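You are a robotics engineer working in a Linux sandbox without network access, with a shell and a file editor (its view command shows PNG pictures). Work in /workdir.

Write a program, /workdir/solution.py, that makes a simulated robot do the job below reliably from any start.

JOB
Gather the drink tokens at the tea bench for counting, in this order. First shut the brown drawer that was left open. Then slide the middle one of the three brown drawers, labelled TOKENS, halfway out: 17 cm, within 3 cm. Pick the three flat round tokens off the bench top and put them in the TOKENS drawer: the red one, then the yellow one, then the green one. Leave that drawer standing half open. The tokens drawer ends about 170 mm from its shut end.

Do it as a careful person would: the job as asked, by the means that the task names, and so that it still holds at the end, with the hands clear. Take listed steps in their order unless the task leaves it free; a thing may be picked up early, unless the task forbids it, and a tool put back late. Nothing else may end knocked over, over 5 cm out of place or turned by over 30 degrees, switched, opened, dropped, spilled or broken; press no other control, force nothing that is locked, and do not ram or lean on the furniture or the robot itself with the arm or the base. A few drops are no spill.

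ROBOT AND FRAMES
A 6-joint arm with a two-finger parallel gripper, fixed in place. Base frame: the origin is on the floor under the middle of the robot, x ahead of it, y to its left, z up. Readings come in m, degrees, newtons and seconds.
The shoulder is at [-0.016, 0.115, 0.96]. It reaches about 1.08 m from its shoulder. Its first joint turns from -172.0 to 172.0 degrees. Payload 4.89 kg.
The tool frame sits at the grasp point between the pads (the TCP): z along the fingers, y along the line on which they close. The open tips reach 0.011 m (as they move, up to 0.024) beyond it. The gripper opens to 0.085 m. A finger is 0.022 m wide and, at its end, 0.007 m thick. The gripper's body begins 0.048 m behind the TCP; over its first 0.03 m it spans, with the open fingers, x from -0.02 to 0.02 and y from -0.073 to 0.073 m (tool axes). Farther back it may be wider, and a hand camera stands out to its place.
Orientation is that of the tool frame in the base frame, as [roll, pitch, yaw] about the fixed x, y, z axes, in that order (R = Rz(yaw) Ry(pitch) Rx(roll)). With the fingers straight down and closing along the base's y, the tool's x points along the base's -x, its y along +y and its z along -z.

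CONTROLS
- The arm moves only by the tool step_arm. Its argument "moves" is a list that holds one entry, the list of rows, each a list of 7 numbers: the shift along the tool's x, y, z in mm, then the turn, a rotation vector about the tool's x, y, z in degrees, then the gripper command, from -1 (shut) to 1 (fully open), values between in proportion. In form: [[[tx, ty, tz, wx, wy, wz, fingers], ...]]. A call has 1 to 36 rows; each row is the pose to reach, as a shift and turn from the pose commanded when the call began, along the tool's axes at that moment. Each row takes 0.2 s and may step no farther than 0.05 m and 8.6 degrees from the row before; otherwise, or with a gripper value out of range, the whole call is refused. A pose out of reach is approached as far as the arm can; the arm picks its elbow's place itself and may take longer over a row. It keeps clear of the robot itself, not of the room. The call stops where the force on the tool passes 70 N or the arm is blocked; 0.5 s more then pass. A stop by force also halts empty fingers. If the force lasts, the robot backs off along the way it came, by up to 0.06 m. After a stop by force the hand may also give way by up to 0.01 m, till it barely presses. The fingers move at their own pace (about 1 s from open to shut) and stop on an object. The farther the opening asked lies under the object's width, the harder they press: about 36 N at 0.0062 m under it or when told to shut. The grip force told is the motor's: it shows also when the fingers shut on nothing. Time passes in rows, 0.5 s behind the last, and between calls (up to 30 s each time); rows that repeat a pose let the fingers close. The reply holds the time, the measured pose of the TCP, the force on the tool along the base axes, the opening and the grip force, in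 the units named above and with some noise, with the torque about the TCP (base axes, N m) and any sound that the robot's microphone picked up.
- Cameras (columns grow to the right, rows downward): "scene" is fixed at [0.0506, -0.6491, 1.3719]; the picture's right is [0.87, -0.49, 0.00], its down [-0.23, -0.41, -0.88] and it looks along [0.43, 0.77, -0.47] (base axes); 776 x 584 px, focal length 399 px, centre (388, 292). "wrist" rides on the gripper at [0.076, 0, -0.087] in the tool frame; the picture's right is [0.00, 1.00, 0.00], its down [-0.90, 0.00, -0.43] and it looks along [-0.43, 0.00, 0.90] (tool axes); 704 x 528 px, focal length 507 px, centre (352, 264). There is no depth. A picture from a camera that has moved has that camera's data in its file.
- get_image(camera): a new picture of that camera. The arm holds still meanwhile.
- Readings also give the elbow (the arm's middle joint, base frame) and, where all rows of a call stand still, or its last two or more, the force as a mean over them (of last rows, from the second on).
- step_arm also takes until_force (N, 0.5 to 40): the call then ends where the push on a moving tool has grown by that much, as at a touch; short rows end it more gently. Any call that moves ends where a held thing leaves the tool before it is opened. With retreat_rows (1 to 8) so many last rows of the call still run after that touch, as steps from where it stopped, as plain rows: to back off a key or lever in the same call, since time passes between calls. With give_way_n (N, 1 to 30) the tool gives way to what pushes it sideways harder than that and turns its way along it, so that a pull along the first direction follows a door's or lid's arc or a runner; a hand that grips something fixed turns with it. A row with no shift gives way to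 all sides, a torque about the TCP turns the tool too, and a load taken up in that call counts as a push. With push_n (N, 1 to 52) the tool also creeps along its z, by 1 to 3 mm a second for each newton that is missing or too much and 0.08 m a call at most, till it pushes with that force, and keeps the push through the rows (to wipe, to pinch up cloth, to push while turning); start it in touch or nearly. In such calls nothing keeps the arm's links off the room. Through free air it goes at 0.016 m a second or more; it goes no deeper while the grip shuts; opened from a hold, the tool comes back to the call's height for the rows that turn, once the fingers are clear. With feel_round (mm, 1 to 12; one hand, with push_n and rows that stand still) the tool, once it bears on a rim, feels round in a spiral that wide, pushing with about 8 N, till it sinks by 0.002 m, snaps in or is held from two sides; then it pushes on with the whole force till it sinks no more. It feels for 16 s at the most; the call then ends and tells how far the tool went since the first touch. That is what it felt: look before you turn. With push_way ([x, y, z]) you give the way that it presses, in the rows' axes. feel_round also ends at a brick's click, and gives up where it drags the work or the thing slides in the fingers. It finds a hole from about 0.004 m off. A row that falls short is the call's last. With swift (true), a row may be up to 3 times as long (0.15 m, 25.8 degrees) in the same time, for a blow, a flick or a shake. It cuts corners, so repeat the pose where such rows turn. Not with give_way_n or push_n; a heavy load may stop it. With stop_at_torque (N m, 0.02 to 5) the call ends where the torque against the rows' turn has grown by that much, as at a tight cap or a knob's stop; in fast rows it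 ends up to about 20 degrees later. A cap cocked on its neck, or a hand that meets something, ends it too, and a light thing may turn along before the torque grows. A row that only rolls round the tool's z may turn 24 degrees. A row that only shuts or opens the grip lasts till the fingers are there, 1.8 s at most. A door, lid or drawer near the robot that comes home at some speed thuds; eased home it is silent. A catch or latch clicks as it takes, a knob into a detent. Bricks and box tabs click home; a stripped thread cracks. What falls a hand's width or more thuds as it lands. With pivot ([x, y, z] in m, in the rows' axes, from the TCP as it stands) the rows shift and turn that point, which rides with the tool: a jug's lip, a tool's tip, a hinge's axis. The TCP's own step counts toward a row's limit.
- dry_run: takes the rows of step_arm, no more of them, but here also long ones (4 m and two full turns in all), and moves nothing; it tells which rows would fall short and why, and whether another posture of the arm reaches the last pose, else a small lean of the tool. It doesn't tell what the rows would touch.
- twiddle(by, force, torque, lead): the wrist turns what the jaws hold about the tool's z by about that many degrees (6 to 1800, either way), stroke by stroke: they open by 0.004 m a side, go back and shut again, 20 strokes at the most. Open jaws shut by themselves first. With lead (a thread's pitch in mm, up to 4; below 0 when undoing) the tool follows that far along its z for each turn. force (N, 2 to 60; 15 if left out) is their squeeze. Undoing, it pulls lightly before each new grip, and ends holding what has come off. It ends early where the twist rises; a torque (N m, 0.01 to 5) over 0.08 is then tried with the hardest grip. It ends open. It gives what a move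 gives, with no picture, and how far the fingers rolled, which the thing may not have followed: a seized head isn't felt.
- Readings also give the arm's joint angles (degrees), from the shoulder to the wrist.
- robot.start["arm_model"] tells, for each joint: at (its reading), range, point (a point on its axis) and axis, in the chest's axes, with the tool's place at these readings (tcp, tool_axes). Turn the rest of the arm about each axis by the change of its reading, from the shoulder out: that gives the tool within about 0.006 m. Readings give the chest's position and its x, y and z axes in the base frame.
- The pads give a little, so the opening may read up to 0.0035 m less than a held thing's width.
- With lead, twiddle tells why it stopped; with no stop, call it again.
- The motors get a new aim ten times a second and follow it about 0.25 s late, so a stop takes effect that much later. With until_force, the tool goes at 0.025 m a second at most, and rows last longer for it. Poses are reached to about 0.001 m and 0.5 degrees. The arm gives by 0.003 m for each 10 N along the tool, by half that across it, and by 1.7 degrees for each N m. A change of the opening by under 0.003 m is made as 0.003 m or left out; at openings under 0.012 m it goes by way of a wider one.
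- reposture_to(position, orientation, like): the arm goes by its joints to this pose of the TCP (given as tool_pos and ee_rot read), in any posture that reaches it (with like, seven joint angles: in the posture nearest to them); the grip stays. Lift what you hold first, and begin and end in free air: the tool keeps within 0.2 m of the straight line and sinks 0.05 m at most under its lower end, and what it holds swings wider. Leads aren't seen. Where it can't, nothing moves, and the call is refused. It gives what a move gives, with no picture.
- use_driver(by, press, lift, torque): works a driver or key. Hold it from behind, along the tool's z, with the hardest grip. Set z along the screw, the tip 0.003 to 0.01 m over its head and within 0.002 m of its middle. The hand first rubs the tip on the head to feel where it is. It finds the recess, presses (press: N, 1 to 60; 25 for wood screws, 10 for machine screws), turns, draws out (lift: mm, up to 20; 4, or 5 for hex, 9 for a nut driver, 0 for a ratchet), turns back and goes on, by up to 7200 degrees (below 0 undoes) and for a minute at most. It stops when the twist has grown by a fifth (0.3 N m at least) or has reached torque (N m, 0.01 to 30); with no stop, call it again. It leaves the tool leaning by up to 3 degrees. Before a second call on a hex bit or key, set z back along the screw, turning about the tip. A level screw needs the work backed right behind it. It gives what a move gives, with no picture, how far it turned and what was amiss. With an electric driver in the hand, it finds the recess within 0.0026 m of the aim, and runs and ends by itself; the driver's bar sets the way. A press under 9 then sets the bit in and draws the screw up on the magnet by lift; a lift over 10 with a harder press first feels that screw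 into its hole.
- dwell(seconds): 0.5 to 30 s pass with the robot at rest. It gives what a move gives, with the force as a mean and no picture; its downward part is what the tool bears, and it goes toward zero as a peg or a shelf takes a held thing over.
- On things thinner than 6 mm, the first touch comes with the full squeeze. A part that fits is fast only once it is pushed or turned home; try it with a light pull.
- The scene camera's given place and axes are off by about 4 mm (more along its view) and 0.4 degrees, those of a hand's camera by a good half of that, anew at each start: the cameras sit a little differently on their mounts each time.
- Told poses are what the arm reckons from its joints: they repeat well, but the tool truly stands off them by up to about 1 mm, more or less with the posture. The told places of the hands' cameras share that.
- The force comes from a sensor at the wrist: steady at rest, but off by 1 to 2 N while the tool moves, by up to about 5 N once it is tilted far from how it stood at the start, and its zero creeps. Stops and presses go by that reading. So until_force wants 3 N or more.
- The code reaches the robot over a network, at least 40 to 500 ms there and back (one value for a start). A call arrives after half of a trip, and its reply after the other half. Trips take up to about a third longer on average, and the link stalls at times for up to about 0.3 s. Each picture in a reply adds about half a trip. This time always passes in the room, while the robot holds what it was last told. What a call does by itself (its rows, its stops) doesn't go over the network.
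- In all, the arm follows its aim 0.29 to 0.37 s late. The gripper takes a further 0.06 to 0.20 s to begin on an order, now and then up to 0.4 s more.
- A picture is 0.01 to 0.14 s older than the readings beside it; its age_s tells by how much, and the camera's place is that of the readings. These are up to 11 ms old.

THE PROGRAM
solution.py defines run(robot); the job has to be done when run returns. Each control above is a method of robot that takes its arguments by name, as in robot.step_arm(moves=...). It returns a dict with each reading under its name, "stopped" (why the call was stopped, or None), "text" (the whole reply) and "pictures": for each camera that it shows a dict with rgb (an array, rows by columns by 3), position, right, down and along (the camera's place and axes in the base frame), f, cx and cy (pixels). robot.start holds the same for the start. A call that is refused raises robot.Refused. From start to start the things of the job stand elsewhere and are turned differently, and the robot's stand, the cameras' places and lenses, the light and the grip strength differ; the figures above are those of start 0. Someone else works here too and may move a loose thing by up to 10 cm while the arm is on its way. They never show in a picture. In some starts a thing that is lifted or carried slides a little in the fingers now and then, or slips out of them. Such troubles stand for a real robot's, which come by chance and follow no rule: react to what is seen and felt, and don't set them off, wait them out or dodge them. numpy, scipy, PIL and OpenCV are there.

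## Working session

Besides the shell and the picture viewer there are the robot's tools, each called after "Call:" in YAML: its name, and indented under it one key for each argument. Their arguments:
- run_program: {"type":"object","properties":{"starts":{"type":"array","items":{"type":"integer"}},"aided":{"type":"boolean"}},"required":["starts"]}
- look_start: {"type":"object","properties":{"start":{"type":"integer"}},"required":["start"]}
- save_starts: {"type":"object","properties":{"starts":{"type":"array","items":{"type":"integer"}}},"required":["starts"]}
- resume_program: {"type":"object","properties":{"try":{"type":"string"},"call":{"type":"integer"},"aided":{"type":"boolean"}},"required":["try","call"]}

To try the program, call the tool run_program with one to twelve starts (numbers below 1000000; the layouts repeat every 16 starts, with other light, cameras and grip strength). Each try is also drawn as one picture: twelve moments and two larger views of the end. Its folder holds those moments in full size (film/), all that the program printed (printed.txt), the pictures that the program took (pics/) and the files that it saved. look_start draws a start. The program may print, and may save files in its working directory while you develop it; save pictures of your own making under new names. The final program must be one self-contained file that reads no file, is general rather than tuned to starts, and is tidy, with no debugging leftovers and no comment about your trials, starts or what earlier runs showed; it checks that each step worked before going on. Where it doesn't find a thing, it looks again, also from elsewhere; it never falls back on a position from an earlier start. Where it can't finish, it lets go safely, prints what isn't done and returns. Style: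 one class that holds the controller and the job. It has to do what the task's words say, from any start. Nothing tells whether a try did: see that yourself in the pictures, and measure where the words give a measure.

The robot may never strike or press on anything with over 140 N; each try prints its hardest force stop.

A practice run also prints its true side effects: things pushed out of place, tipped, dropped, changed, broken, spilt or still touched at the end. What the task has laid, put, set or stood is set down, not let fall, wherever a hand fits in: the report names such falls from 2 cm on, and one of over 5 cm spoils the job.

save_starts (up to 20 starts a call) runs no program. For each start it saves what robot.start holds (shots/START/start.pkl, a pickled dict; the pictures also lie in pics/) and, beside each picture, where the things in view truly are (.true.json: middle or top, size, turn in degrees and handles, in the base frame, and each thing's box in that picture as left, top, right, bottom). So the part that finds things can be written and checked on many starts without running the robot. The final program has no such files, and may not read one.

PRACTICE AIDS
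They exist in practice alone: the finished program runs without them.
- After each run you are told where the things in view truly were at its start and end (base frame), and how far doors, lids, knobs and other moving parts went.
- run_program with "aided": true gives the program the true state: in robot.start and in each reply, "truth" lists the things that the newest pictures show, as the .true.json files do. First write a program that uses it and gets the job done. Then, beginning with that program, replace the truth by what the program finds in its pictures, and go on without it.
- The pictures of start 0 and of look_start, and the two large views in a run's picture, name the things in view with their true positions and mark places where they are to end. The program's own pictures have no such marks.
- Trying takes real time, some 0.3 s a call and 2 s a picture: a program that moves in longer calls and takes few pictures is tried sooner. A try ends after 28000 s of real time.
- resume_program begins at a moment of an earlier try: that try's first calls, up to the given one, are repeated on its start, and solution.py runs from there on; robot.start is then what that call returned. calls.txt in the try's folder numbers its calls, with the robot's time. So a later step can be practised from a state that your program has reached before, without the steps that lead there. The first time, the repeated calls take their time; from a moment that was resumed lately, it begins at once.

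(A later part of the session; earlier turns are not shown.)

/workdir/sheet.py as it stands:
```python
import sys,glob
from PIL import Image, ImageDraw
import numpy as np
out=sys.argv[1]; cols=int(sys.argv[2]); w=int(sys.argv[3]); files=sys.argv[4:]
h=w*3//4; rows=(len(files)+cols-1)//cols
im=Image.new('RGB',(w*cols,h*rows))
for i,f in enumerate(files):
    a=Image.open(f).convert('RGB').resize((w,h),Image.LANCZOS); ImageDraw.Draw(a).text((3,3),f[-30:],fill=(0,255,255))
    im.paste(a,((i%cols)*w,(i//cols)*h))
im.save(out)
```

Call:
run_program:
  starts: [64,65,66,67,68,69,70,71,72,73,74,75]

```text
start 64: the program ran to its end; ended at 291 s after 154 calls; force stops 0; side effects: none; picture: runs/024_start64/film.png
truly, at the start (base frame, m): spoons drawer middle [0.728, 0.321, 0.764], slid to 0.15 (shut 0.0, open 0.336); tokens drawer middle [0.878, -0.13, 0.764], slid to 0.0 (shut 0.0, open 0.336); drink token middle [0.728, 0.024, 0.922], turned -49.0 degrees; drink token middle [0.778, -0.129, 0.922], turned -89.0 degrees; drink token middle [0.831, -0.313, 0.922], turned -77.0 degrees
truly, at the end (base frame, m): spoons drawer middle [0.878, 0.321, 0.764], slid to 0.0 (shut 0.0, open 0.336); tokens drawer middle [0.692, -0.13, 0.764], slid to 0.1865 (shut 0.0, open 0.336); drink token middle [0.603, -0.096, 0.727], turned 14.0 degrees; inside of the tokens drawer top [0.737, -0.13, 0.725], turned 0.0 degrees; drink token middle [0.593, -0.04, 0.727], turned 14.0 degrees; drink token middle [0.601, -0.205, 0.727], turned 16.0 degrees; drink token middle [0.635, -0.121, 0.727], turned 1.0 degrees; drink token middle [0.634, -0.16, 0.727], turned -102.0 degrees; drink token middle [0.681, -0.121, 0.727], turned -106.0 degrees; drink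 token middle [0.68, -0.163, 0.727], turned 139.0 degrees; drink token middle [0.636, -0.052, 0.727], turned -178.0 degrees; drink token middle [0.634, -0.227, 0.727], turned -54.0 degrees; drink token middle [0.678, -0.05, 0.727], turned 146.0 degrees; drink token middle [0.72, -0.116, 0.727], turned -119.0 degrees; drink token middle [0.72, -0.161, 0.727], turned 174.0 degrees; drink token middle [0.677, -0.227, 0.727], turned -104.0 degrees
truly, parts that move: spoons drawer slides from 0 (shut) to 336 (open) mm: 150 at the start, -0 to 150 on the way, 0 at the end; tokens drawer slides from 0 (shut) to 336 (open) mm: 0 at the start, 0 to 186.8 on the way, 186.5 at the end; coffee cupboard door turns from 0 (shut) to 110 (open) degrees: 0 at the start, 0 to 0 on the way, 0 at the end; tea cupboard door turns from 0 (shut) to 110 (open) degrees: 0 at the start, 0 to 0 on the way, 0 at the end; matches drawer slides from 0 (shut) to 336 (open) mm: 0 at the start, 0 to 0 on the way, 0 at the end
Done. The TOKENS drawer stands 186 mm open.

start 65: the program ran to its end; ended at 267 s after 161 calls; force stops 0; side effects: none; picture: runs/024_start65/film.png
truly, at the start (base frame, m): spoons drawer middle [0.678, 0.221, 0.764], slid to 0.15 (shut 0.0, open 0.336); tokens drawer middle [0.828, -0.23, 0.764], slid to 0.0 (shut 0.0, open 0.336); drink token middle [0.718, -0.044, 0.922], turned -25.0 degrees; drink token middle [0.778, -0.183, 0.922], turned -79.0 degrees; drink token middle [0.668, -0.385, 0.922], turned -122.0 degrees; teaspoon middle [0.655, 0.069, 0.729], turned -1.0 degrees; teaspoon middle [0.656, 0.114, 0.729], turned 4.0 degrees; teaspoon middle [0.653, 0.155, 0.729], turned -3.0 degrees; teaspoon middle [0.652, 0.195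, 0.729], turned -3.0 degrees; teaspoon middle [0.652, 0.239, 0.729], turned -1.0 degrees; teaspoon middle [0.656, 0.283, 0.729], turned 0.0 degrees
truly, at the end (base frame, m): spoons drawer middle [0.828, 0.221, 0.764], slid to 0.0 (shut 0.0, open 0.336); tokens drawer middle [0.64, -0.23, 0.764], slid to 0.1881 (shut 0.0, open 0.336); drink token middle [0.552, -0.198, 0.727], turned 53.0 degrees; inside of the tokens drawer top [0.685, -0.23, 0.725], turned 0.0 degrees; drink token middle [0.553, -0.131, 0.727], turned -17.0 degrees; drink token middle [0.559, -0.296, 0.727], turned -54.0 degrees; drink token middle [0.584, -0.221, 0.727], turned 1.0 degrees; drink token middle [0.582, -0.26, 0.727], turned -102.0 degrees; drink token middle [0.629, -0.221, 0.727], turned -106.0 degrees; drink token middle [0.629, -0.263, 0.727], turned 139.0 degrees; drink token middle [0.586, -0.153, 0.727], turned -178.0 degrees; drink token middle [0.583, -0.327, 0.727], turned -54.0 degrees; drink token middle [0.626, -0.15, 0.727], turned 146.0 degrees; drink token middle [0.668, -0.216, 0.727], turned -119.0 degrees; drink token middle [0.669, -0.261, 0.727], turned 174.0 degrees; drink token middle [0.625, -0.327, 0.727], turned -104.0 degrees
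truly, parts that move: spoons drawer slides from 0 (shut) to 336 (open) mm: 150 at the start, -0 to 150 on the way, 0 at the end; tokens drawer slides from 0 (shut) to 336 (open) mm: 0 at the start, 0 to 188.2 on the way, 188.1 at the end; coffee cupboard door turns from 0 (shut) to 110 (open) degrees: 0 at the start, 0 to 0 on the way, 0 at the end; tea cupboard door turns from 0 (shut) to 110 (open) degrees: 0 at the start, 0 to 0 on the way, 0 at the end; matches drawer slides from 0 (shut) to 336 (open) mm: 0 at the start, 0 to 0 on the way, 0 at the end
Done. The TOKENS drawer stands 188 mm open.

start 66: the program ran to its end; ended at 274 s after 175 calls; force stops 0; side effects: tea token was dropped, not set down; drink token was let fall 20 cm into its place; picture: runs/024_start66/film.png
truly, at the start (base frame, m): spoons drawer middle [0.678, 0.221, 0.764], slid to 0.15 (shut 0.0, open 0.336); tokens drawer middle [0.828, -0.23, 0.764], slid to 0.0 (shut 0.0, open 0.336); drink token middle [0.692, -0.014, 0.922], turned -121.0 degrees; drink token middle [0.725, -0.208, 0.922], turned 87.0 degrees; drink token middle [0.668, -0.367, 0.922], turned 96.0 degrees
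truly, at the end (base frame, m): spoons drawer middle [0.828, 0.221, 0.764], slid to -0.0 (shut 0.0, open 0.336); tokens drawer middle [0.64, -0.23, 0.764], slid to 0.1878 (shut 0.0, open 0.336); drink token middle [0.59, -0.128, 0.731], turned -50.0 degrees; inside of the tokens drawer top [0.686, -0.23, 0.725], turned 0.0 degrees; drink token middle [0.56, -0.207, 0.729], turned -25.0 degrees; drink token middle [0.548, -0.309, 0.727], turned -169.0 degrees; drink token middle [0.584, -0.221, 0.727], turned 1.0 degrees; drink token middle [0.583, -0.26, 0.727], turned -102.0 degrees; drink token middle [0.629, -0.221, 0.727], turned -106.0 degrees; drink token middle [0.629, -0.263, 0.727], turned 139.0 degrees; drink token middle [0.585, -0.153, 0.727], turned -178.0 degrees; drink token middle [0.584, -0.328, 0.727], turned -54.0 degrees; drink token middle [0.627, -0.15, 0.727], turned 146.0 degrees; drink token middle [0.669, -0.216, 0.727], turned -119.0 degrees; drink token middle [0.669, -0.261, 0.727], turned 174.0 degrees; drink token middle [0.626, -0.327, 0.727], turned -104.0 degrees
truly, parts that move: spoons drawer slides from 0 (shut) to 336 (open) mm: 150 at the start, -0 to 150 on the way, -0 at the end; tokens drawer slides from 0 (shut) to 336 (open) mm: 0 at the start, 0 to 188 on the way, 187.8 at the end; coffee cupboard door turns from 0 (shut) to 110 (open) degrees: 0 at the start, 0 to 0 on the way, 0 at the end; tea cupboard door turns from 0 (shut) to 110 (open) degrees: 0 at the start, 0 to 0 on the way, 0 at the end; matches drawer slides from 0 (shut) to 336 (open) mm: 0 at the start, 0 to 0 on the way, 0 at the end
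The red token was lost from the fingers; looking for it again.
The red token fell into the drawer; it was not set down.
Done. The TOKENS drawer stands 187 mm open.

start 67: the program ran to its end; ended at 306 s after 155 calls; force stops 0; side effects: none; picture: runs/024_start67/film.png
truly, at the start (base frame, m): spoons drawer middle [0.678, 0.271, 0.764], slid to 0.15 (shut 0.0, open 0.336); tokens drawer middle [0.828, -0.18, 0.764], slid to 0.0 (shut 0.0, open 0.336); drink token middle [0.677, 0.015, 0.922], turned 85.0 degrees; drink token middle [0.684, -0.163, 0.922], turned -175.0 degrees; drink token middle [0.756, -0.295, 0.922], turned -19.0 degrees
truly, at the end (base frame, m): spoons drawer middle [0.828, 0.271, 0.764], slid to 0.0 (shut 0.0, open 0.336); tokens drawer middle [0.641, -0.18, 0.764], slid to 0.1876 (shut 0.0, open 0.336); drink token middle [0.551, -0.092, 0.727], turned 162.0 degrees; inside of the tokens drawer top [0.686, -0.18, 0.725], turned 0.0 degrees; drink token middle [0.549, -0.265, 0.727], turned -75.0 degrees; drink token middle [0.553, -0.151, 0.727], turned 70.0 degrees; drink token middle [0.585, -0.172, 0.727], turned 1.0 degrees; drink token middle [0.583, -0.21, 0.727], turned -102.0 degrees; drink token middle [0.63, -0.171, 0.727], turned -106.0 degrees; drink token middle [0.629, -0.213, 0.727], turned 139.0 degrees; drink token middle [0.589, -0.105, 0.727], turned -178.0 degrees; drink token middle [0.584, -0.278, 0.727], turned -54.0 degrees; drink token middle [0.627, -0.1, 0.727], turned 146.0 degrees; drink token middle [0.669, -0.166, 0.727], turned -119.0 degrees; drink token middle [0.669, -0.211, 0.727], turned 174.0 degrees; drink token middle [0.626, -0.277, 0.727], turned -104.0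 degrees
truly, parts that move: spoons drawer slides from 0 (shut) to 336 (open) mm: 150 at the start, -0 to 150.4 on the way, 0 at the end; tokens drawer slides from 0 (shut) to 336 (open) mm: 0 at the start, 0 to 187.8 on the way, 187.6 at the end; coffee cupboard door turns from 0 (shut) to 110 (open) degrees: 0 at the start, 0 to 0 on the way, 0 at the end; tea cupboard door turns from 0 (shut) to 110 (open) degrees: 0 at the start, 0 to 0 on the way, 0 at the end; matches drawer slides from 0 (shut) to 336 (open) mm: 0 at the start, 0 to 0 on the way, 0 at the end
Done. The TOKENS drawer stands 187 mm open.

start 68: the program ran to its end; ended at 286 s after 169 calls; force stops 0; side effects: none; picture: runs/024_start68/film.png
truly, at the start (base frame, m): spoons drawer middle [0.728, 0.221, 0.764], slid to 0.15 (shut 0.0, open 0.336); tokens drawer middle [0.878, -0.23, 0.764], slid to 0.0 (shut 0.0, open 0.336); drink token middle [0.825, -0.034, 0.922], turned -137.0 degrees; drink token middle [0.766, -0.23, 0.922], turned 175.0 degrees; drink token middle [0.801, -0.45, 0.922], turned -104.0 degrees
truly, at the end (base frame, m): spoons drawer middle [0.878, 0.221, 0.764], slid to 0.0 (shut 0.0, open 0.336); tokens drawer middle [0.691, -0.23, 0.764], slid to 0.1866 (shut 0.0, open 0.336); drink token middle [0.607, -0.123, 0.727], turned -89.0 degrees; inside of the tokens drawer top [0.737, -0.23, 0.725], turned 0.0 degrees; drink token middle [0.606, -0.183, 0.727], turned -54.0 degrees; drink token middle [0.607, -0.291, 0.727], turned -35.0 degrees; drink token middle [0.635, -0.221, 0.727], turned 1.0 degrees; drink token middle [0.634, -0.26, 0.727], turned -102.0 degrees; drink token middle [0.681, -0.221, 0.727], turned -106.0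 degrees; drink token middle [0.68, -0.263, 0.727], turned 139.0 degrees; drink token middle [0.636, -0.152, 0.727], turned -178.0 degrees; drink token middle [0.634, -0.327, 0.727], turned -54.0 degrees; drink token middle [0.678, -0.15, 0.727], turned 146.0 degrees; drink token middle [0.72, -0.216, 0.727], turned -119.0 degrees; drink token middle [0.72, -0.261, 0.727], turned 174.0 degrees; drink token middle [0.677, -0.327, 0.727], turned -104.0 degrees
truly, parts that move: spoons drawer slides from 0 (shut) to 336 (open) mm: 150 at the start, -0 to 150 on the way, 0 at the end; tokens drawer slides from 0 (shut) to 336 (open) mm: 0 at the start, 0 to 186.7 on the way, 186.6 at the end; coffee cupboard door turns from 0 (shut) to 110 (open) degrees: 0 at the start, 0 to 0 on the way, 0 at the end; tea cupboard door turns from 0 (shut) to 110 (open) degrees: 0 at the start, 0 to 0 on the way, 0 at the end; matches drawer slides from 0 (shut) to 336 (open) mm: 0 at the start, 0 to 0 on the way, 0 at the end
The yellow token was lost from the fingers; looking for it again.
Done. The TOKENS drawer stands 187 mm open.

start 69: the program ran to its end; ended at 341 s after 169 calls; force stops 0; side effects: none; picture: runs/024_start69/film.png
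truly, at the start (base frame, m): spoons drawer middle [0.678, 0.271, 0.764], slid to 0.15 (shut 0.0, open 0.336); tokens drawer middle [0.828, -0.18, 0.764], slid to 0.0 (shut 0.0, open 0.336); drink token middle [0.764, 0.002, 0.922], turned 79.0 degrees; drink token middle [0.685, -0.18, 0.922], turned -8.0 degrees; drink token middle [0.674, -0.365, 0.922], turned 50.0 degrees; teaspoon middle [0.655, 0.119, 0.729], turned -1.0 degrees; teaspoon middle [0.656, 0.164, 0.729], turned 4.0 degrees
truly, at the end (base frame, m): spoons drawer middle [0.828, 0.271, 0.764], slid to 0.0 (shut 0.0, open 0.336); tokens drawer middle [0.641, -0.18, 0.764], slid to 0.187 (shut 0.0, open 0.336); drink token middle [0.551, -0.087, 0.727], turned 162.0 degrees; inside of the tokens drawer top [0.686, -0.18, 0.725], turned 0.0 degrees; drink token middle [0.549, -0.147, 0.727], turned 71.0 degrees; drink token middle [0.552, -0.256, 0.727], turned 143.0 degrees; drink token middle [0.585, -0.171, 0.727], turned 1.0 degrees; drink token middle [0.584, -0.21, 0.727], turned -102.0 degrees; drink token middle [0.63, -0.171, 0.727], turned -106.0 degrees; drink token middle [0.63, -0.213, 0.727], turned 139.0 degrees; drink token middle [0.586, -0.103, 0.727], turned -178.0 degrees; drink token middle [0.584, -0.277, 0.727], turned -54.0 degrees; drink token middle [0.628, -0.1, 0.727], turned 146.0 degrees; drink token middle [0.67, -0.166, 0.727], turned -119.0 degrees; drink token middle [0.67, -0.211, 0.727], turned 174.0 degrees; drink token middle [0.627, -0.277, 0.727], turned -104.0 degrees
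truly, parts that move: spoons drawer slides from 0 (shut) to 336 (open) mm: 150 at the start, -0 to 150.3 on the way, 0 at the end; tokens drawer slides from 0 (shut) to 336 (open) mm: 0 at the start, 0 to 187 on the way, 187 at the end; coffee cupboard door turns from 0 (shut) to 110 (open) degrees: 0 at the start, 0 to 0 on the way, 0 at the end; tea cupboard door turns from 0 (shut) to 110 (open) degrees: 0 at the start, 0 to 0 on the way, 0 at the end; matches drawer slides from 0 (shut) to 336 (open) mm: 0 at the start, 0 to 0 on the way, 0 at the end
The red token was lost from the fingers; looking for it again.
Done. The TOKENS drawer stands 187 mm open.

start 70: the program ran to its end; ended at 267 s after 154 calls; force stops 0; side effects: none; picture: runs/024_start70/film.png
truly, at the start (base frame, m): spoons drawer middle [0.778, 0.321, 0.764], slid to 0.15 (shut 0.0, open 0.336); tokens drawer middle [0.928, -0.13, 0.764], slid to 0.0 (shut 0.0, open 0.336); drink token middle [0.778, 0.024, 0.922], turned -147.0 degrees; drink token middle [0.834, -0.086, 0.922], turned 57.0 degrees; drink token middle [0.865, -0.297, 0.922], turned -67.0 degrees
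truly, at the end (base frame, m): spoons drawer middle [0.928, 0.321, 0.764], slid to 0.0 (shut 0.0, open 0.336); tokens drawer middle [0.74, -0.13, 0.764], slid to 0.1879 (shut 0.0, open 0.336); drink token middle [0.654, -0.094, 0.727], turned -91.0 degrees; inside of the tokens drawer top [0.786, -0.13, 0.725], turned 0.0 degrees; drink token middle [0.653, -0.194, 0.727], turned 112.0 degrees; drink token middle [0.652, -0.037, 0.727], turned 14.0 degrees; drink token middle [0.684, -0.121, 0.727], turned 1.0 degrees; drink token middle [0.683, -0.16, 0.727], turned -102.0 degrees; drink token middle [0.729, -0.121, 0.727], turned -106.0 degrees; drink token middle [0.729, -0.163, 0.727], turned 139.0 degrees; drink token middle [0.686, -0.053, 0.727], turned -178.0 degrees; drink token middle [0.683, -0.227, 0.727], turned -54.0 degrees; drink token middle [0.727, -0.05, 0.727], turned 146.0 degrees; drink token middle [0.769, -0.116, 0.727], turned -119.0 degrees; drink token middle [0.769, -0.161, 0.727], turned 174.0 degrees; drink token middle [0.726, -0.227, 0.727], turned -104.0 degrees
truly, parts that move: spoons drawer slides from 0 (shut) to 336 (open) mm: 150 at the start, -0 to 150 on the way, 0 at the end; tokens drawer slides from 0 (shut) to 336 (open) mm: 0 at the start, 0 to 188.2 on the way, 187.9 at the end; coffee cupboard door turns from 0 (shut) to 110 (open) degrees: 0 at the start, 0 to 0 on the way, 0 at the end; tea cupboard door turns from 0 (shut) to 110 (open) degrees: 0 at the start, 0 to 0 on the way, 0 at the end; matches drawer slides from 0 (shut) to 336 (open) mm: 0 at the start, 0 to 0 on the way, 0 at the end
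Done. The TOKENS drawer stands 188 mm open.

start 71: the program ran to its end; ended at 317 s after 154 calls; force stops 0; side effects: none; picture: runs/024_start71/film.png
truly, at the start (base frame, m): spoons drawer middle [0.678, 0.271, 0.764], slid to 0.15 (shut 0.0, open 0.336); tokens drawer middle [0.828, -0.18, 0.764], slid to 0.0 (shut 0.0, open 0.336); drink token middle [0.694, 0.004, 0.922], turned 50.0 degrees; drink token middle [0.758, -0.128, 0.922], turned 40.0 degrees; drink token middle [0.707, -0.303, 0.922], turned 86.0 degrees
truly, at the end (base frame, m): spoons drawer middle [0.828, 0.271, 0.764], slid to 0.0 (shut 0.0, open 0.336); tokens drawer middle [0.639, -0.18, 0.764], slid to 0.1889 (shut 0.0, open 0.336); drink token middle [0.55, -0.093, 0.727], turned 127.0 degrees; inside of the tokens drawer top [0.685, -0.18, 0.725], turned 0.0 degrees; drink token middle [0.555, -0.255, 0.727], turned 109.0 degrees; drink token middle [0.553, -0.152, 0.727], turned -179.0 degrees; drink token middle [0.586, -0.173, 0.727], turned 1.0 degrees; drink token middle [0.582, -0.21, 0.727], turned -102.0 degrees; drink token middle [0.628, -0.171, 0.727], turned -106.0 degrees; drink token middle [0.628, -0.213, 0.727], turned 139.0 degrees; drink token middle [0.588, -0.105, 0.727], turned -178.0 degrees; drink token middle [0.626, -0.1, 0.727], turned 146.0 degrees; drink token middle [0.585, -0.279, 0.727], turned -54.0 degrees; drink token middle [0.668, -0.166, 0.727], turned -119.0 degrees; drink token middle [0.668, -0.211, 0.727], turned 174.0 degrees; drink token middle [0.625, -0.277, 0.727], turned -104.0 degrees
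truly, parts that move: spoons drawer slides from 0 (shut) to 336 (open) mm: 150 at the start, -0 to 153.3 on the way, 0 at the end; tokens drawer slides from 0 (shut) to 336 (open) mm: 0 at the start, 0 to 189.3 on the way, 188.9 at the end; coffee cupboard door turns from 0 (shut) to 110 (open) degrees: 0 at the start, 0 to 0 on the way, 0 at the end; tea cupboard door turns from 0 (shut) to 110 (open) degrees: 0 at the start, 0 to 0 on the way, 0 at the end; matches drawer slides from 0 (shut) to 336 (open) mm: 0 at the start, 0 to 0 on the way, 0 at the end
Done. The TOKENS drawer stands 188 mm open.

start 72: the program ran to its end; ended at 262 s after 154 calls; force stops 0; side effects: none; picture: runs/024_start72/film.png
truly, at the start (base frame, m): spoons drawer middle [0.728, 0.221, 0.764], slid to 0.15 (shut 0.0, open 0.336); tokens drawer middle [0.878, -0.23, 0.764], slid to 0.0 (shut 0.0, open 0.336); drink token middle [0.782, -0.089, 0.922], turned 46.0 degrees; drink token middle [0.787, -0.182, 0.922], turned 130.0 degrees; drink token middle [0.832, -0.418, 0.922], turned 88.0 degrees
truly, at the end (base frame, m): spoons drawer middle [0.878, 0.221, 0.764], slid to 0.0 (shut 0.0, open 0.336); tokens drawer middle [0.69, -0.23, 0.764], slid to 0.1881 (shut 0.0, open 0.336); drink token middle [0.603, -0.13, 0.727], turned 108.0 degrees; inside of the tokens drawer top [0.735, -0.23, 0.725], turned 0.0 degrees; drink token middle [0.591, -0.208, 0.727], turned -98.0 degrees; drink token middle [0.6, -0.31, 0.727], turned -166.0 degrees; drink token middle [0.634, -0.221, 0.727], turned 1.0 degrees; drink token middle [0.632, -0.26, 0.727], turned -102.0 degrees; drink token middle [0.679, -0.221, 0.727], turned -106.0 degrees;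 drink token middle [0.679, -0.263, 0.727], turned 139.0 degrees; drink token middle [0.638, -0.155, 0.727], turned -178.0 degrees; drink token middle [0.634, -0.328, 0.727], turned -54.0 degrees; drink token middle [0.676, -0.15, 0.727], turned 146.0 degrees; drink token middle [0.718, -0.216, 0.727], turned -119.0 degrees; drink token middle [0.719, -0.261, 0.727], turned 174.0 degrees; drink token middle [0.675, -0.327, 0.727], turned -104.0 degrees
truly, parts that move: spoons drawer slides from 0 (shut) to 336 (open) mm: 150 at the start, -0 to 150 on the way, 0 at the end; tokens drawer slides from 0 (shut) to 336 (open) mm: 0 at the start, 0 to 188.3 on the way, 188.1 at the end; coffee cupboard door turns from 0 (shut) to 110 (open) degrees: 0 at the start, 0 to 0 on the way, 0 at the end; tea cupboard door turns from 0 (shut) to 110 (open) degrees: 0 at the start, 0 to 0 on the way, 0 at the end; matches drawer slides from 0 (shut) to 336 (open) mm: 0 at the start, 0 to 0 on the way, 0 at the end
Done. The TOKENS drawer stands 188 mm open.

start 73: the program ran to its end; ended at 320 s after 155 calls; force stops 0; side effects: none; picture: runs/024_start73/film.png
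truly, at the start (base frame, m): spoons drawer middle [0.778, 0.271, 0.764], slid to 0.15 (shut 0.0, open 0.336); tokens drawer middle [0.928, -0.18, 0.764], slid to 0.0 (shut 0.0, open 0.336); drink token middle [0.792, -0.014, 0.922], turned 148.0 degrees; drink token middle [0.896, -0.159, 0.922], turned -30.0 degrees; drink token middle [0.826, -0.341, 0.922], turned -180.0 degrees
truly, at the end (base frame, m): spoons drawer middle [0.928, 0.271, 0.764], slid to -0.0 (shut 0.0, open 0.336); tokens drawer middle [0.741, -0.18, 0.764], slid to 0.1871 (shut 0.0, open 0.336); drink token middle [0.653, -0.087, 0.727], turned -148.0 degrees; inside of the tokens drawer top [0.786, -0.18, 0.725], turned 0.0 degrees; drink token middle [0.651, -0.15, 0.727], turned 33.0 degrees; drink token middle [0.651, -0.257, 0.727], turned -91.0 degrees; drink token middle [0.686, -0.172, 0.727], turned 1.0 degrees; drink token middle [0.683, -0.21, 0.727], turned -102.0 degrees; drink token middle [0.73, -0.171, 0.727], turned -106.0 degrees; drink token middle [0.729, -0.213, 0.727], turned 139.0 degrees; drink token middle [0.686, -0.103, 0.727], turned -178.0 degrees; drink token middle [0.684, -0.277, 0.727], turned -54.0 degrees; drink token middle [0.727, -0.1, 0.727], turned 146.0 degrees; drink token middle [0.769, -0.166, 0.727], turned -119.0 degrees; drink token middle [0.77, -0.211, 0.727], turned 174.0 degrees; drink token middle [0.726, -0.277, 0.727], turned -104.0 degrees
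truly, parts that move: spoons drawer slides from 0 (shut) to 336 (open) mm: 150 at the start, -0 to 150 on the way, -0 at the end; tokens drawer slides from 0 (shut) to 336 (open) mm: 0 at the start, 0 to 187.4 on the way, 187.1 at the end; coffee cupboard door turns from 0 (shut) to 110 (open) degrees: 0 at the start, 0 to 0 on the way, 0 at the end; tea cupboard door turns from 0 (shut) to 110 (open) degrees: 0 at the start, 0 to 0 on the way, 0 at the end; matches drawer slides from 0 (shut) to 336 (open) mm: 0 at the start, 0 to 0 on the way, 0 at the end
Done. The TOKENS drawer stands 187 mm open.

start 74: the program ran to its end; ended at 284 s after 155 calls; force stops 0; side effects: none; picture: runs/024_start74/film.png
truly, at the start (base frame, m): spoons drawer middle [0.728, 0.271, 0.764], slid to 0.15 (shut 0.0, open 0.336); tokens drawer middle [0.878, -0.18, 0.764], slid to 0.0 (shut 0.0, open 0.336); drink token middle [0.781, -0.008, 0.922], turned 177.0 degrees; drink token middle [0.796, -0.142, 0.922], turned -104.0 degrees; drink token middle [0.821, -0.373, 0.922], turned 29.0 degrees
truly, at the end (base frame, m): spoons drawer middle [0.878, 0.271, 0.764], slid to -0.0 (shut 0.0, open 0.336); tokens drawer middle [0.69, -0.18, 0.764], slid to 0.188 (shut 0.0, open 0.336); drink token middle [0.599, -0.086, 0.727], turned -112.0 degrees; inside of the tokens drawer top [0.735, -0.18, 0.725], turned 0.0 degrees; drink token middle [0.601, -0.152, 0.727], turned -18.0 degrees; drink token middle [0.604, -0.249, 0.727], turned 108.0 degrees; drink token middle [0.634, -0.171, 0.727], turned 1.0 degrees; drink token middle [0.633, -0.21, 0.727], turned -102.0 degrees; drink token middle [0.679, -0.171, 0.727], turned -106.0 degrees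; drink token middle [0.679, -0.213, 0.727], turned 139.0 degrees; drink token middle [0.635, -0.103, 0.727], turned -179.0 degrees; drink token middle [0.633, -0.277, 0.727], turned -54.0 degrees; drink token middle [0.676, -0.1, 0.727], turned 146.0 degrees; drink token middle [0.718, -0.166, 0.727], turned -119.0 degrees; drink token middle [0.719, -0.211, 0.727], turned 174.0 degrees; drink token middle [0.676, -0.277, 0.727], turned -104.0 degrees
truly, parts that move: spoons drawer slides from 0 (shut) to 336 (open) mm: 150 at the start, -0 to 150 on the way, -0 at the end; tokens drawer slides from 0 (shut) to 336 (open) mm: 0 at the start, 0 to 188.4 on the way, 188 at the end; coffee cupboard door turns from 0 (shut) to 110 (open) degrees: 0 at the start, 0 to 0 on the way, 0 at the end; tea cupboard door turns from 0 (shut) to 110 (open) degrees: 0 at the start, 0 to 0 on the way, 0 at the end; matches drawer slides from 0 (shut) to 336 (open) mm: 0 at the start, 0 to 0 on the way, 0 at the end
Done. The TOKENS drawer stands 188 mm open.

start 75: the program ran to its end; ended at 277 s after 155 calls; force stops 0; side effects: none; picture: runs/024_start75/film.png
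truly, at the start (base frame, m): spoons drawer middle [0.778, 0.271, 0.764], slid to 0.15 (shut 0.0, open 0.336); tokens drawer middle [0.928, -0.18, 0.764], slid to 0.0 (shut 0.0, open 0.336); drink token middle [0.841, 0.016, 0.922], turned -25.0 degrees; drink token middle [0.84, -0.19, 0.922], turned -119.0 degrees; drink token middle [0.771, -0.349, 0.922], turned 107.0 degrees
truly, at the end (base frame, m): spoons drawer middle [0.928, 0.271, 0.764], slid to 0.0 (shut 0.0, open 0.336); tokens drawer middle [0.741, -0.18, 0.764], slid to 0.1873 (shut 0.0, open 0.336); drink token middle [0.653, -0.079, 0.727], turned 36.0 degrees; inside of the tokens drawer top [0.786, -0.18, 0.725], turned 0.0 degrees; drink token middle [0.652, -0.248, 0.727], turned -54.0 degrees; drink token middle [0.654, -0.144, 0.727], turned -162.0 degrees; drink token middle [0.684, -0.171, 0.727], turned 1.0 degrees; drink token middle [0.683, -0.21, 0.727], turned -102.0 degrees; drink token middle [0.73, -0.171, 0.727], turned -106.0 degrees; drink token middle [0.729, -0.213, 0.727], turned 139.0 degrees; drink token middle [0.687, -0.104, 0.727], turned -179.0 degrees; drink token middle [0.684, -0.277, 0.727], turned -54.0 degrees; drink token middle [0.727, -0.1, 0.727], turned 146.0 degrees; drink token middle [0.769, -0.166, 0.727], turned -119.0 degrees; drink token middle [0.77, -0.211, 0.727], turned 174.0 degrees; drink token middle [0.726, -0.277, 0.727], turned -104.0 degrees
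truly, parts that move: spoons drawer slides from 0 (shut) to 336 (open) mm: 150 at the start, -0 to 150 on the way, 0 at the end; tokens drawer slides from 0 (shut) to 336 (open) mm: 0 at the start, 0 to 187.6 on the way, 187.3 at the end; coffee cupboard door turns from 0 (shut) to 110 (open) degrees: 0 at the start, 0 to 0 on the way, 0 at the end; tea cupboard door turns from 0 (shut) to 110 (open) degrees: 0 at the start, 0 to 0 on the way, 0 at the end; matches drawer slides from 0 (shut) to 336 (open) mm: 0 at the start, 0 to 0 on the way, 0 at the end
Done. The TOKENS drawer stands 187 mm open.
```

```bash
cd /workdir; awk 'NR>38 && NR<110 {printf "%s:%s:%s(%.1f)  ", $1,$2,substr($4,1,4), $2-p} {p=$2} END{print ""}' runs/024_start66/calls.txt | fold -w 200;  ls runs/024_start66/pics | grep png | tr '\n' ' '; python3 sheet.py /tmp/s66.png 4 400 $(ls runs/024_start66/pics/*wrist.png | sed -n '10,14p;22,23p;$p')
```

```text
39:67.0:get_(0.1)  40:68.9:dry_(1.9)  41:70.5:step(1.6)  42:70.6:get_(0.1)  43:70.9:dry_(0.3)  44:72.7:step(1.8)  45:72.7:get_(0.0)  46:73.0:dry_(0.3)  47:74.4:step(1.4)  48:74.5:get_(0.1)  49:74.8:dr
y_(0.3)  50:76.2:step(1.4)  51:76.2:get_(0.0)  52:77.4:step(1.2)  53:79.9:step(2.5)  54:80.0:get_(0.1)  55:81.2:step(1.2)  56:83.6:step(2.4)  57:85.0:step(1.4)  58:88.5:step(3.5)  59:91.1:step(2.6)  6
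0:92.9:step(1.8)  61:93.8:step(0.9)  62:95.2:step(1.4)  63:96.2:step(1.0)  64:99.3:step(3.1)  65:100.9:step(1.6)  66:102.4:step(1.5)  67:105.8:step(3.4)  68:107.0:step(1.2)  69:108.6:step(1.6)  70:110
.4:step(1.8)  71:111.7:step(1.3)  72:112.7:step(1.0)  73:114.5:step(1.8)  74:115.5:step(1.0)  75:115.5:dry_(0.0)  76:118.5:step(3.0)  77:118.6:get_(0.1)  78:118.9:dry_(0.3)  79:120.4:step(1.5)  80:120
.6:get_(0.2)  81:120.9:dry_(0.3)  82:122.7:step(1.8)  83:122.8:get_(0.1)  84:123.1:dry_(0.3)  85:126.0:step(2.9)  86:126.1:get_(0.1)  87:126.4:dry_(0.3)  88:128.2:step(1.8)  89:128.2:get_(0.0)  90:128
.6:dry_(0.4)  91:130.7:step(2.1)  92:130.8:get_(0.1)  93:131.1:dry_(0.3)  94:132.9:step(1.8)  95:133.0:get_(0.1)  96:133.3:dry_(0.3)  97:135.4:step(2.1)  98:135.5:get_(0.1)  99:138.5:step(3.0)  100:13
8.6:get_(0.1)  101:140.6:dry_(2.0)  102:142.2:step(1.6)  103:142.3:get_(0.1)  104:142.6:dry_(0.3)  105:143.9:step(1.3)  106:144.0:get_(0.1)  107:145.2:step(1.2)  108:147.5:step(2.3)  109:147.6:get_(0.
1)  
000_scene.png 000_wrist.png 003_wrist.png 007_wrist.png 010_wrist.png 014_wrist.png 017_wrist.png 021_wrist.png 031_wrist.png 036_wrist.png 049_wrist.png 053_wrist.png 056_wrist.png 060_wrist.png 063_wrist.png 067_wrist.png 096_wrist.png 099_wrist.png 103_wrist.png 106_wrist.png 110_wrist.png 113_wrist.png 116_wrist.png 120_wrist.png 122_wrist.png 125_wrist.png 129_wrist.png 132_wrist.png 166_wrist.png 169_wrist.png 172_wrist.png 176_wrist.png 208_wrist.png 
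```

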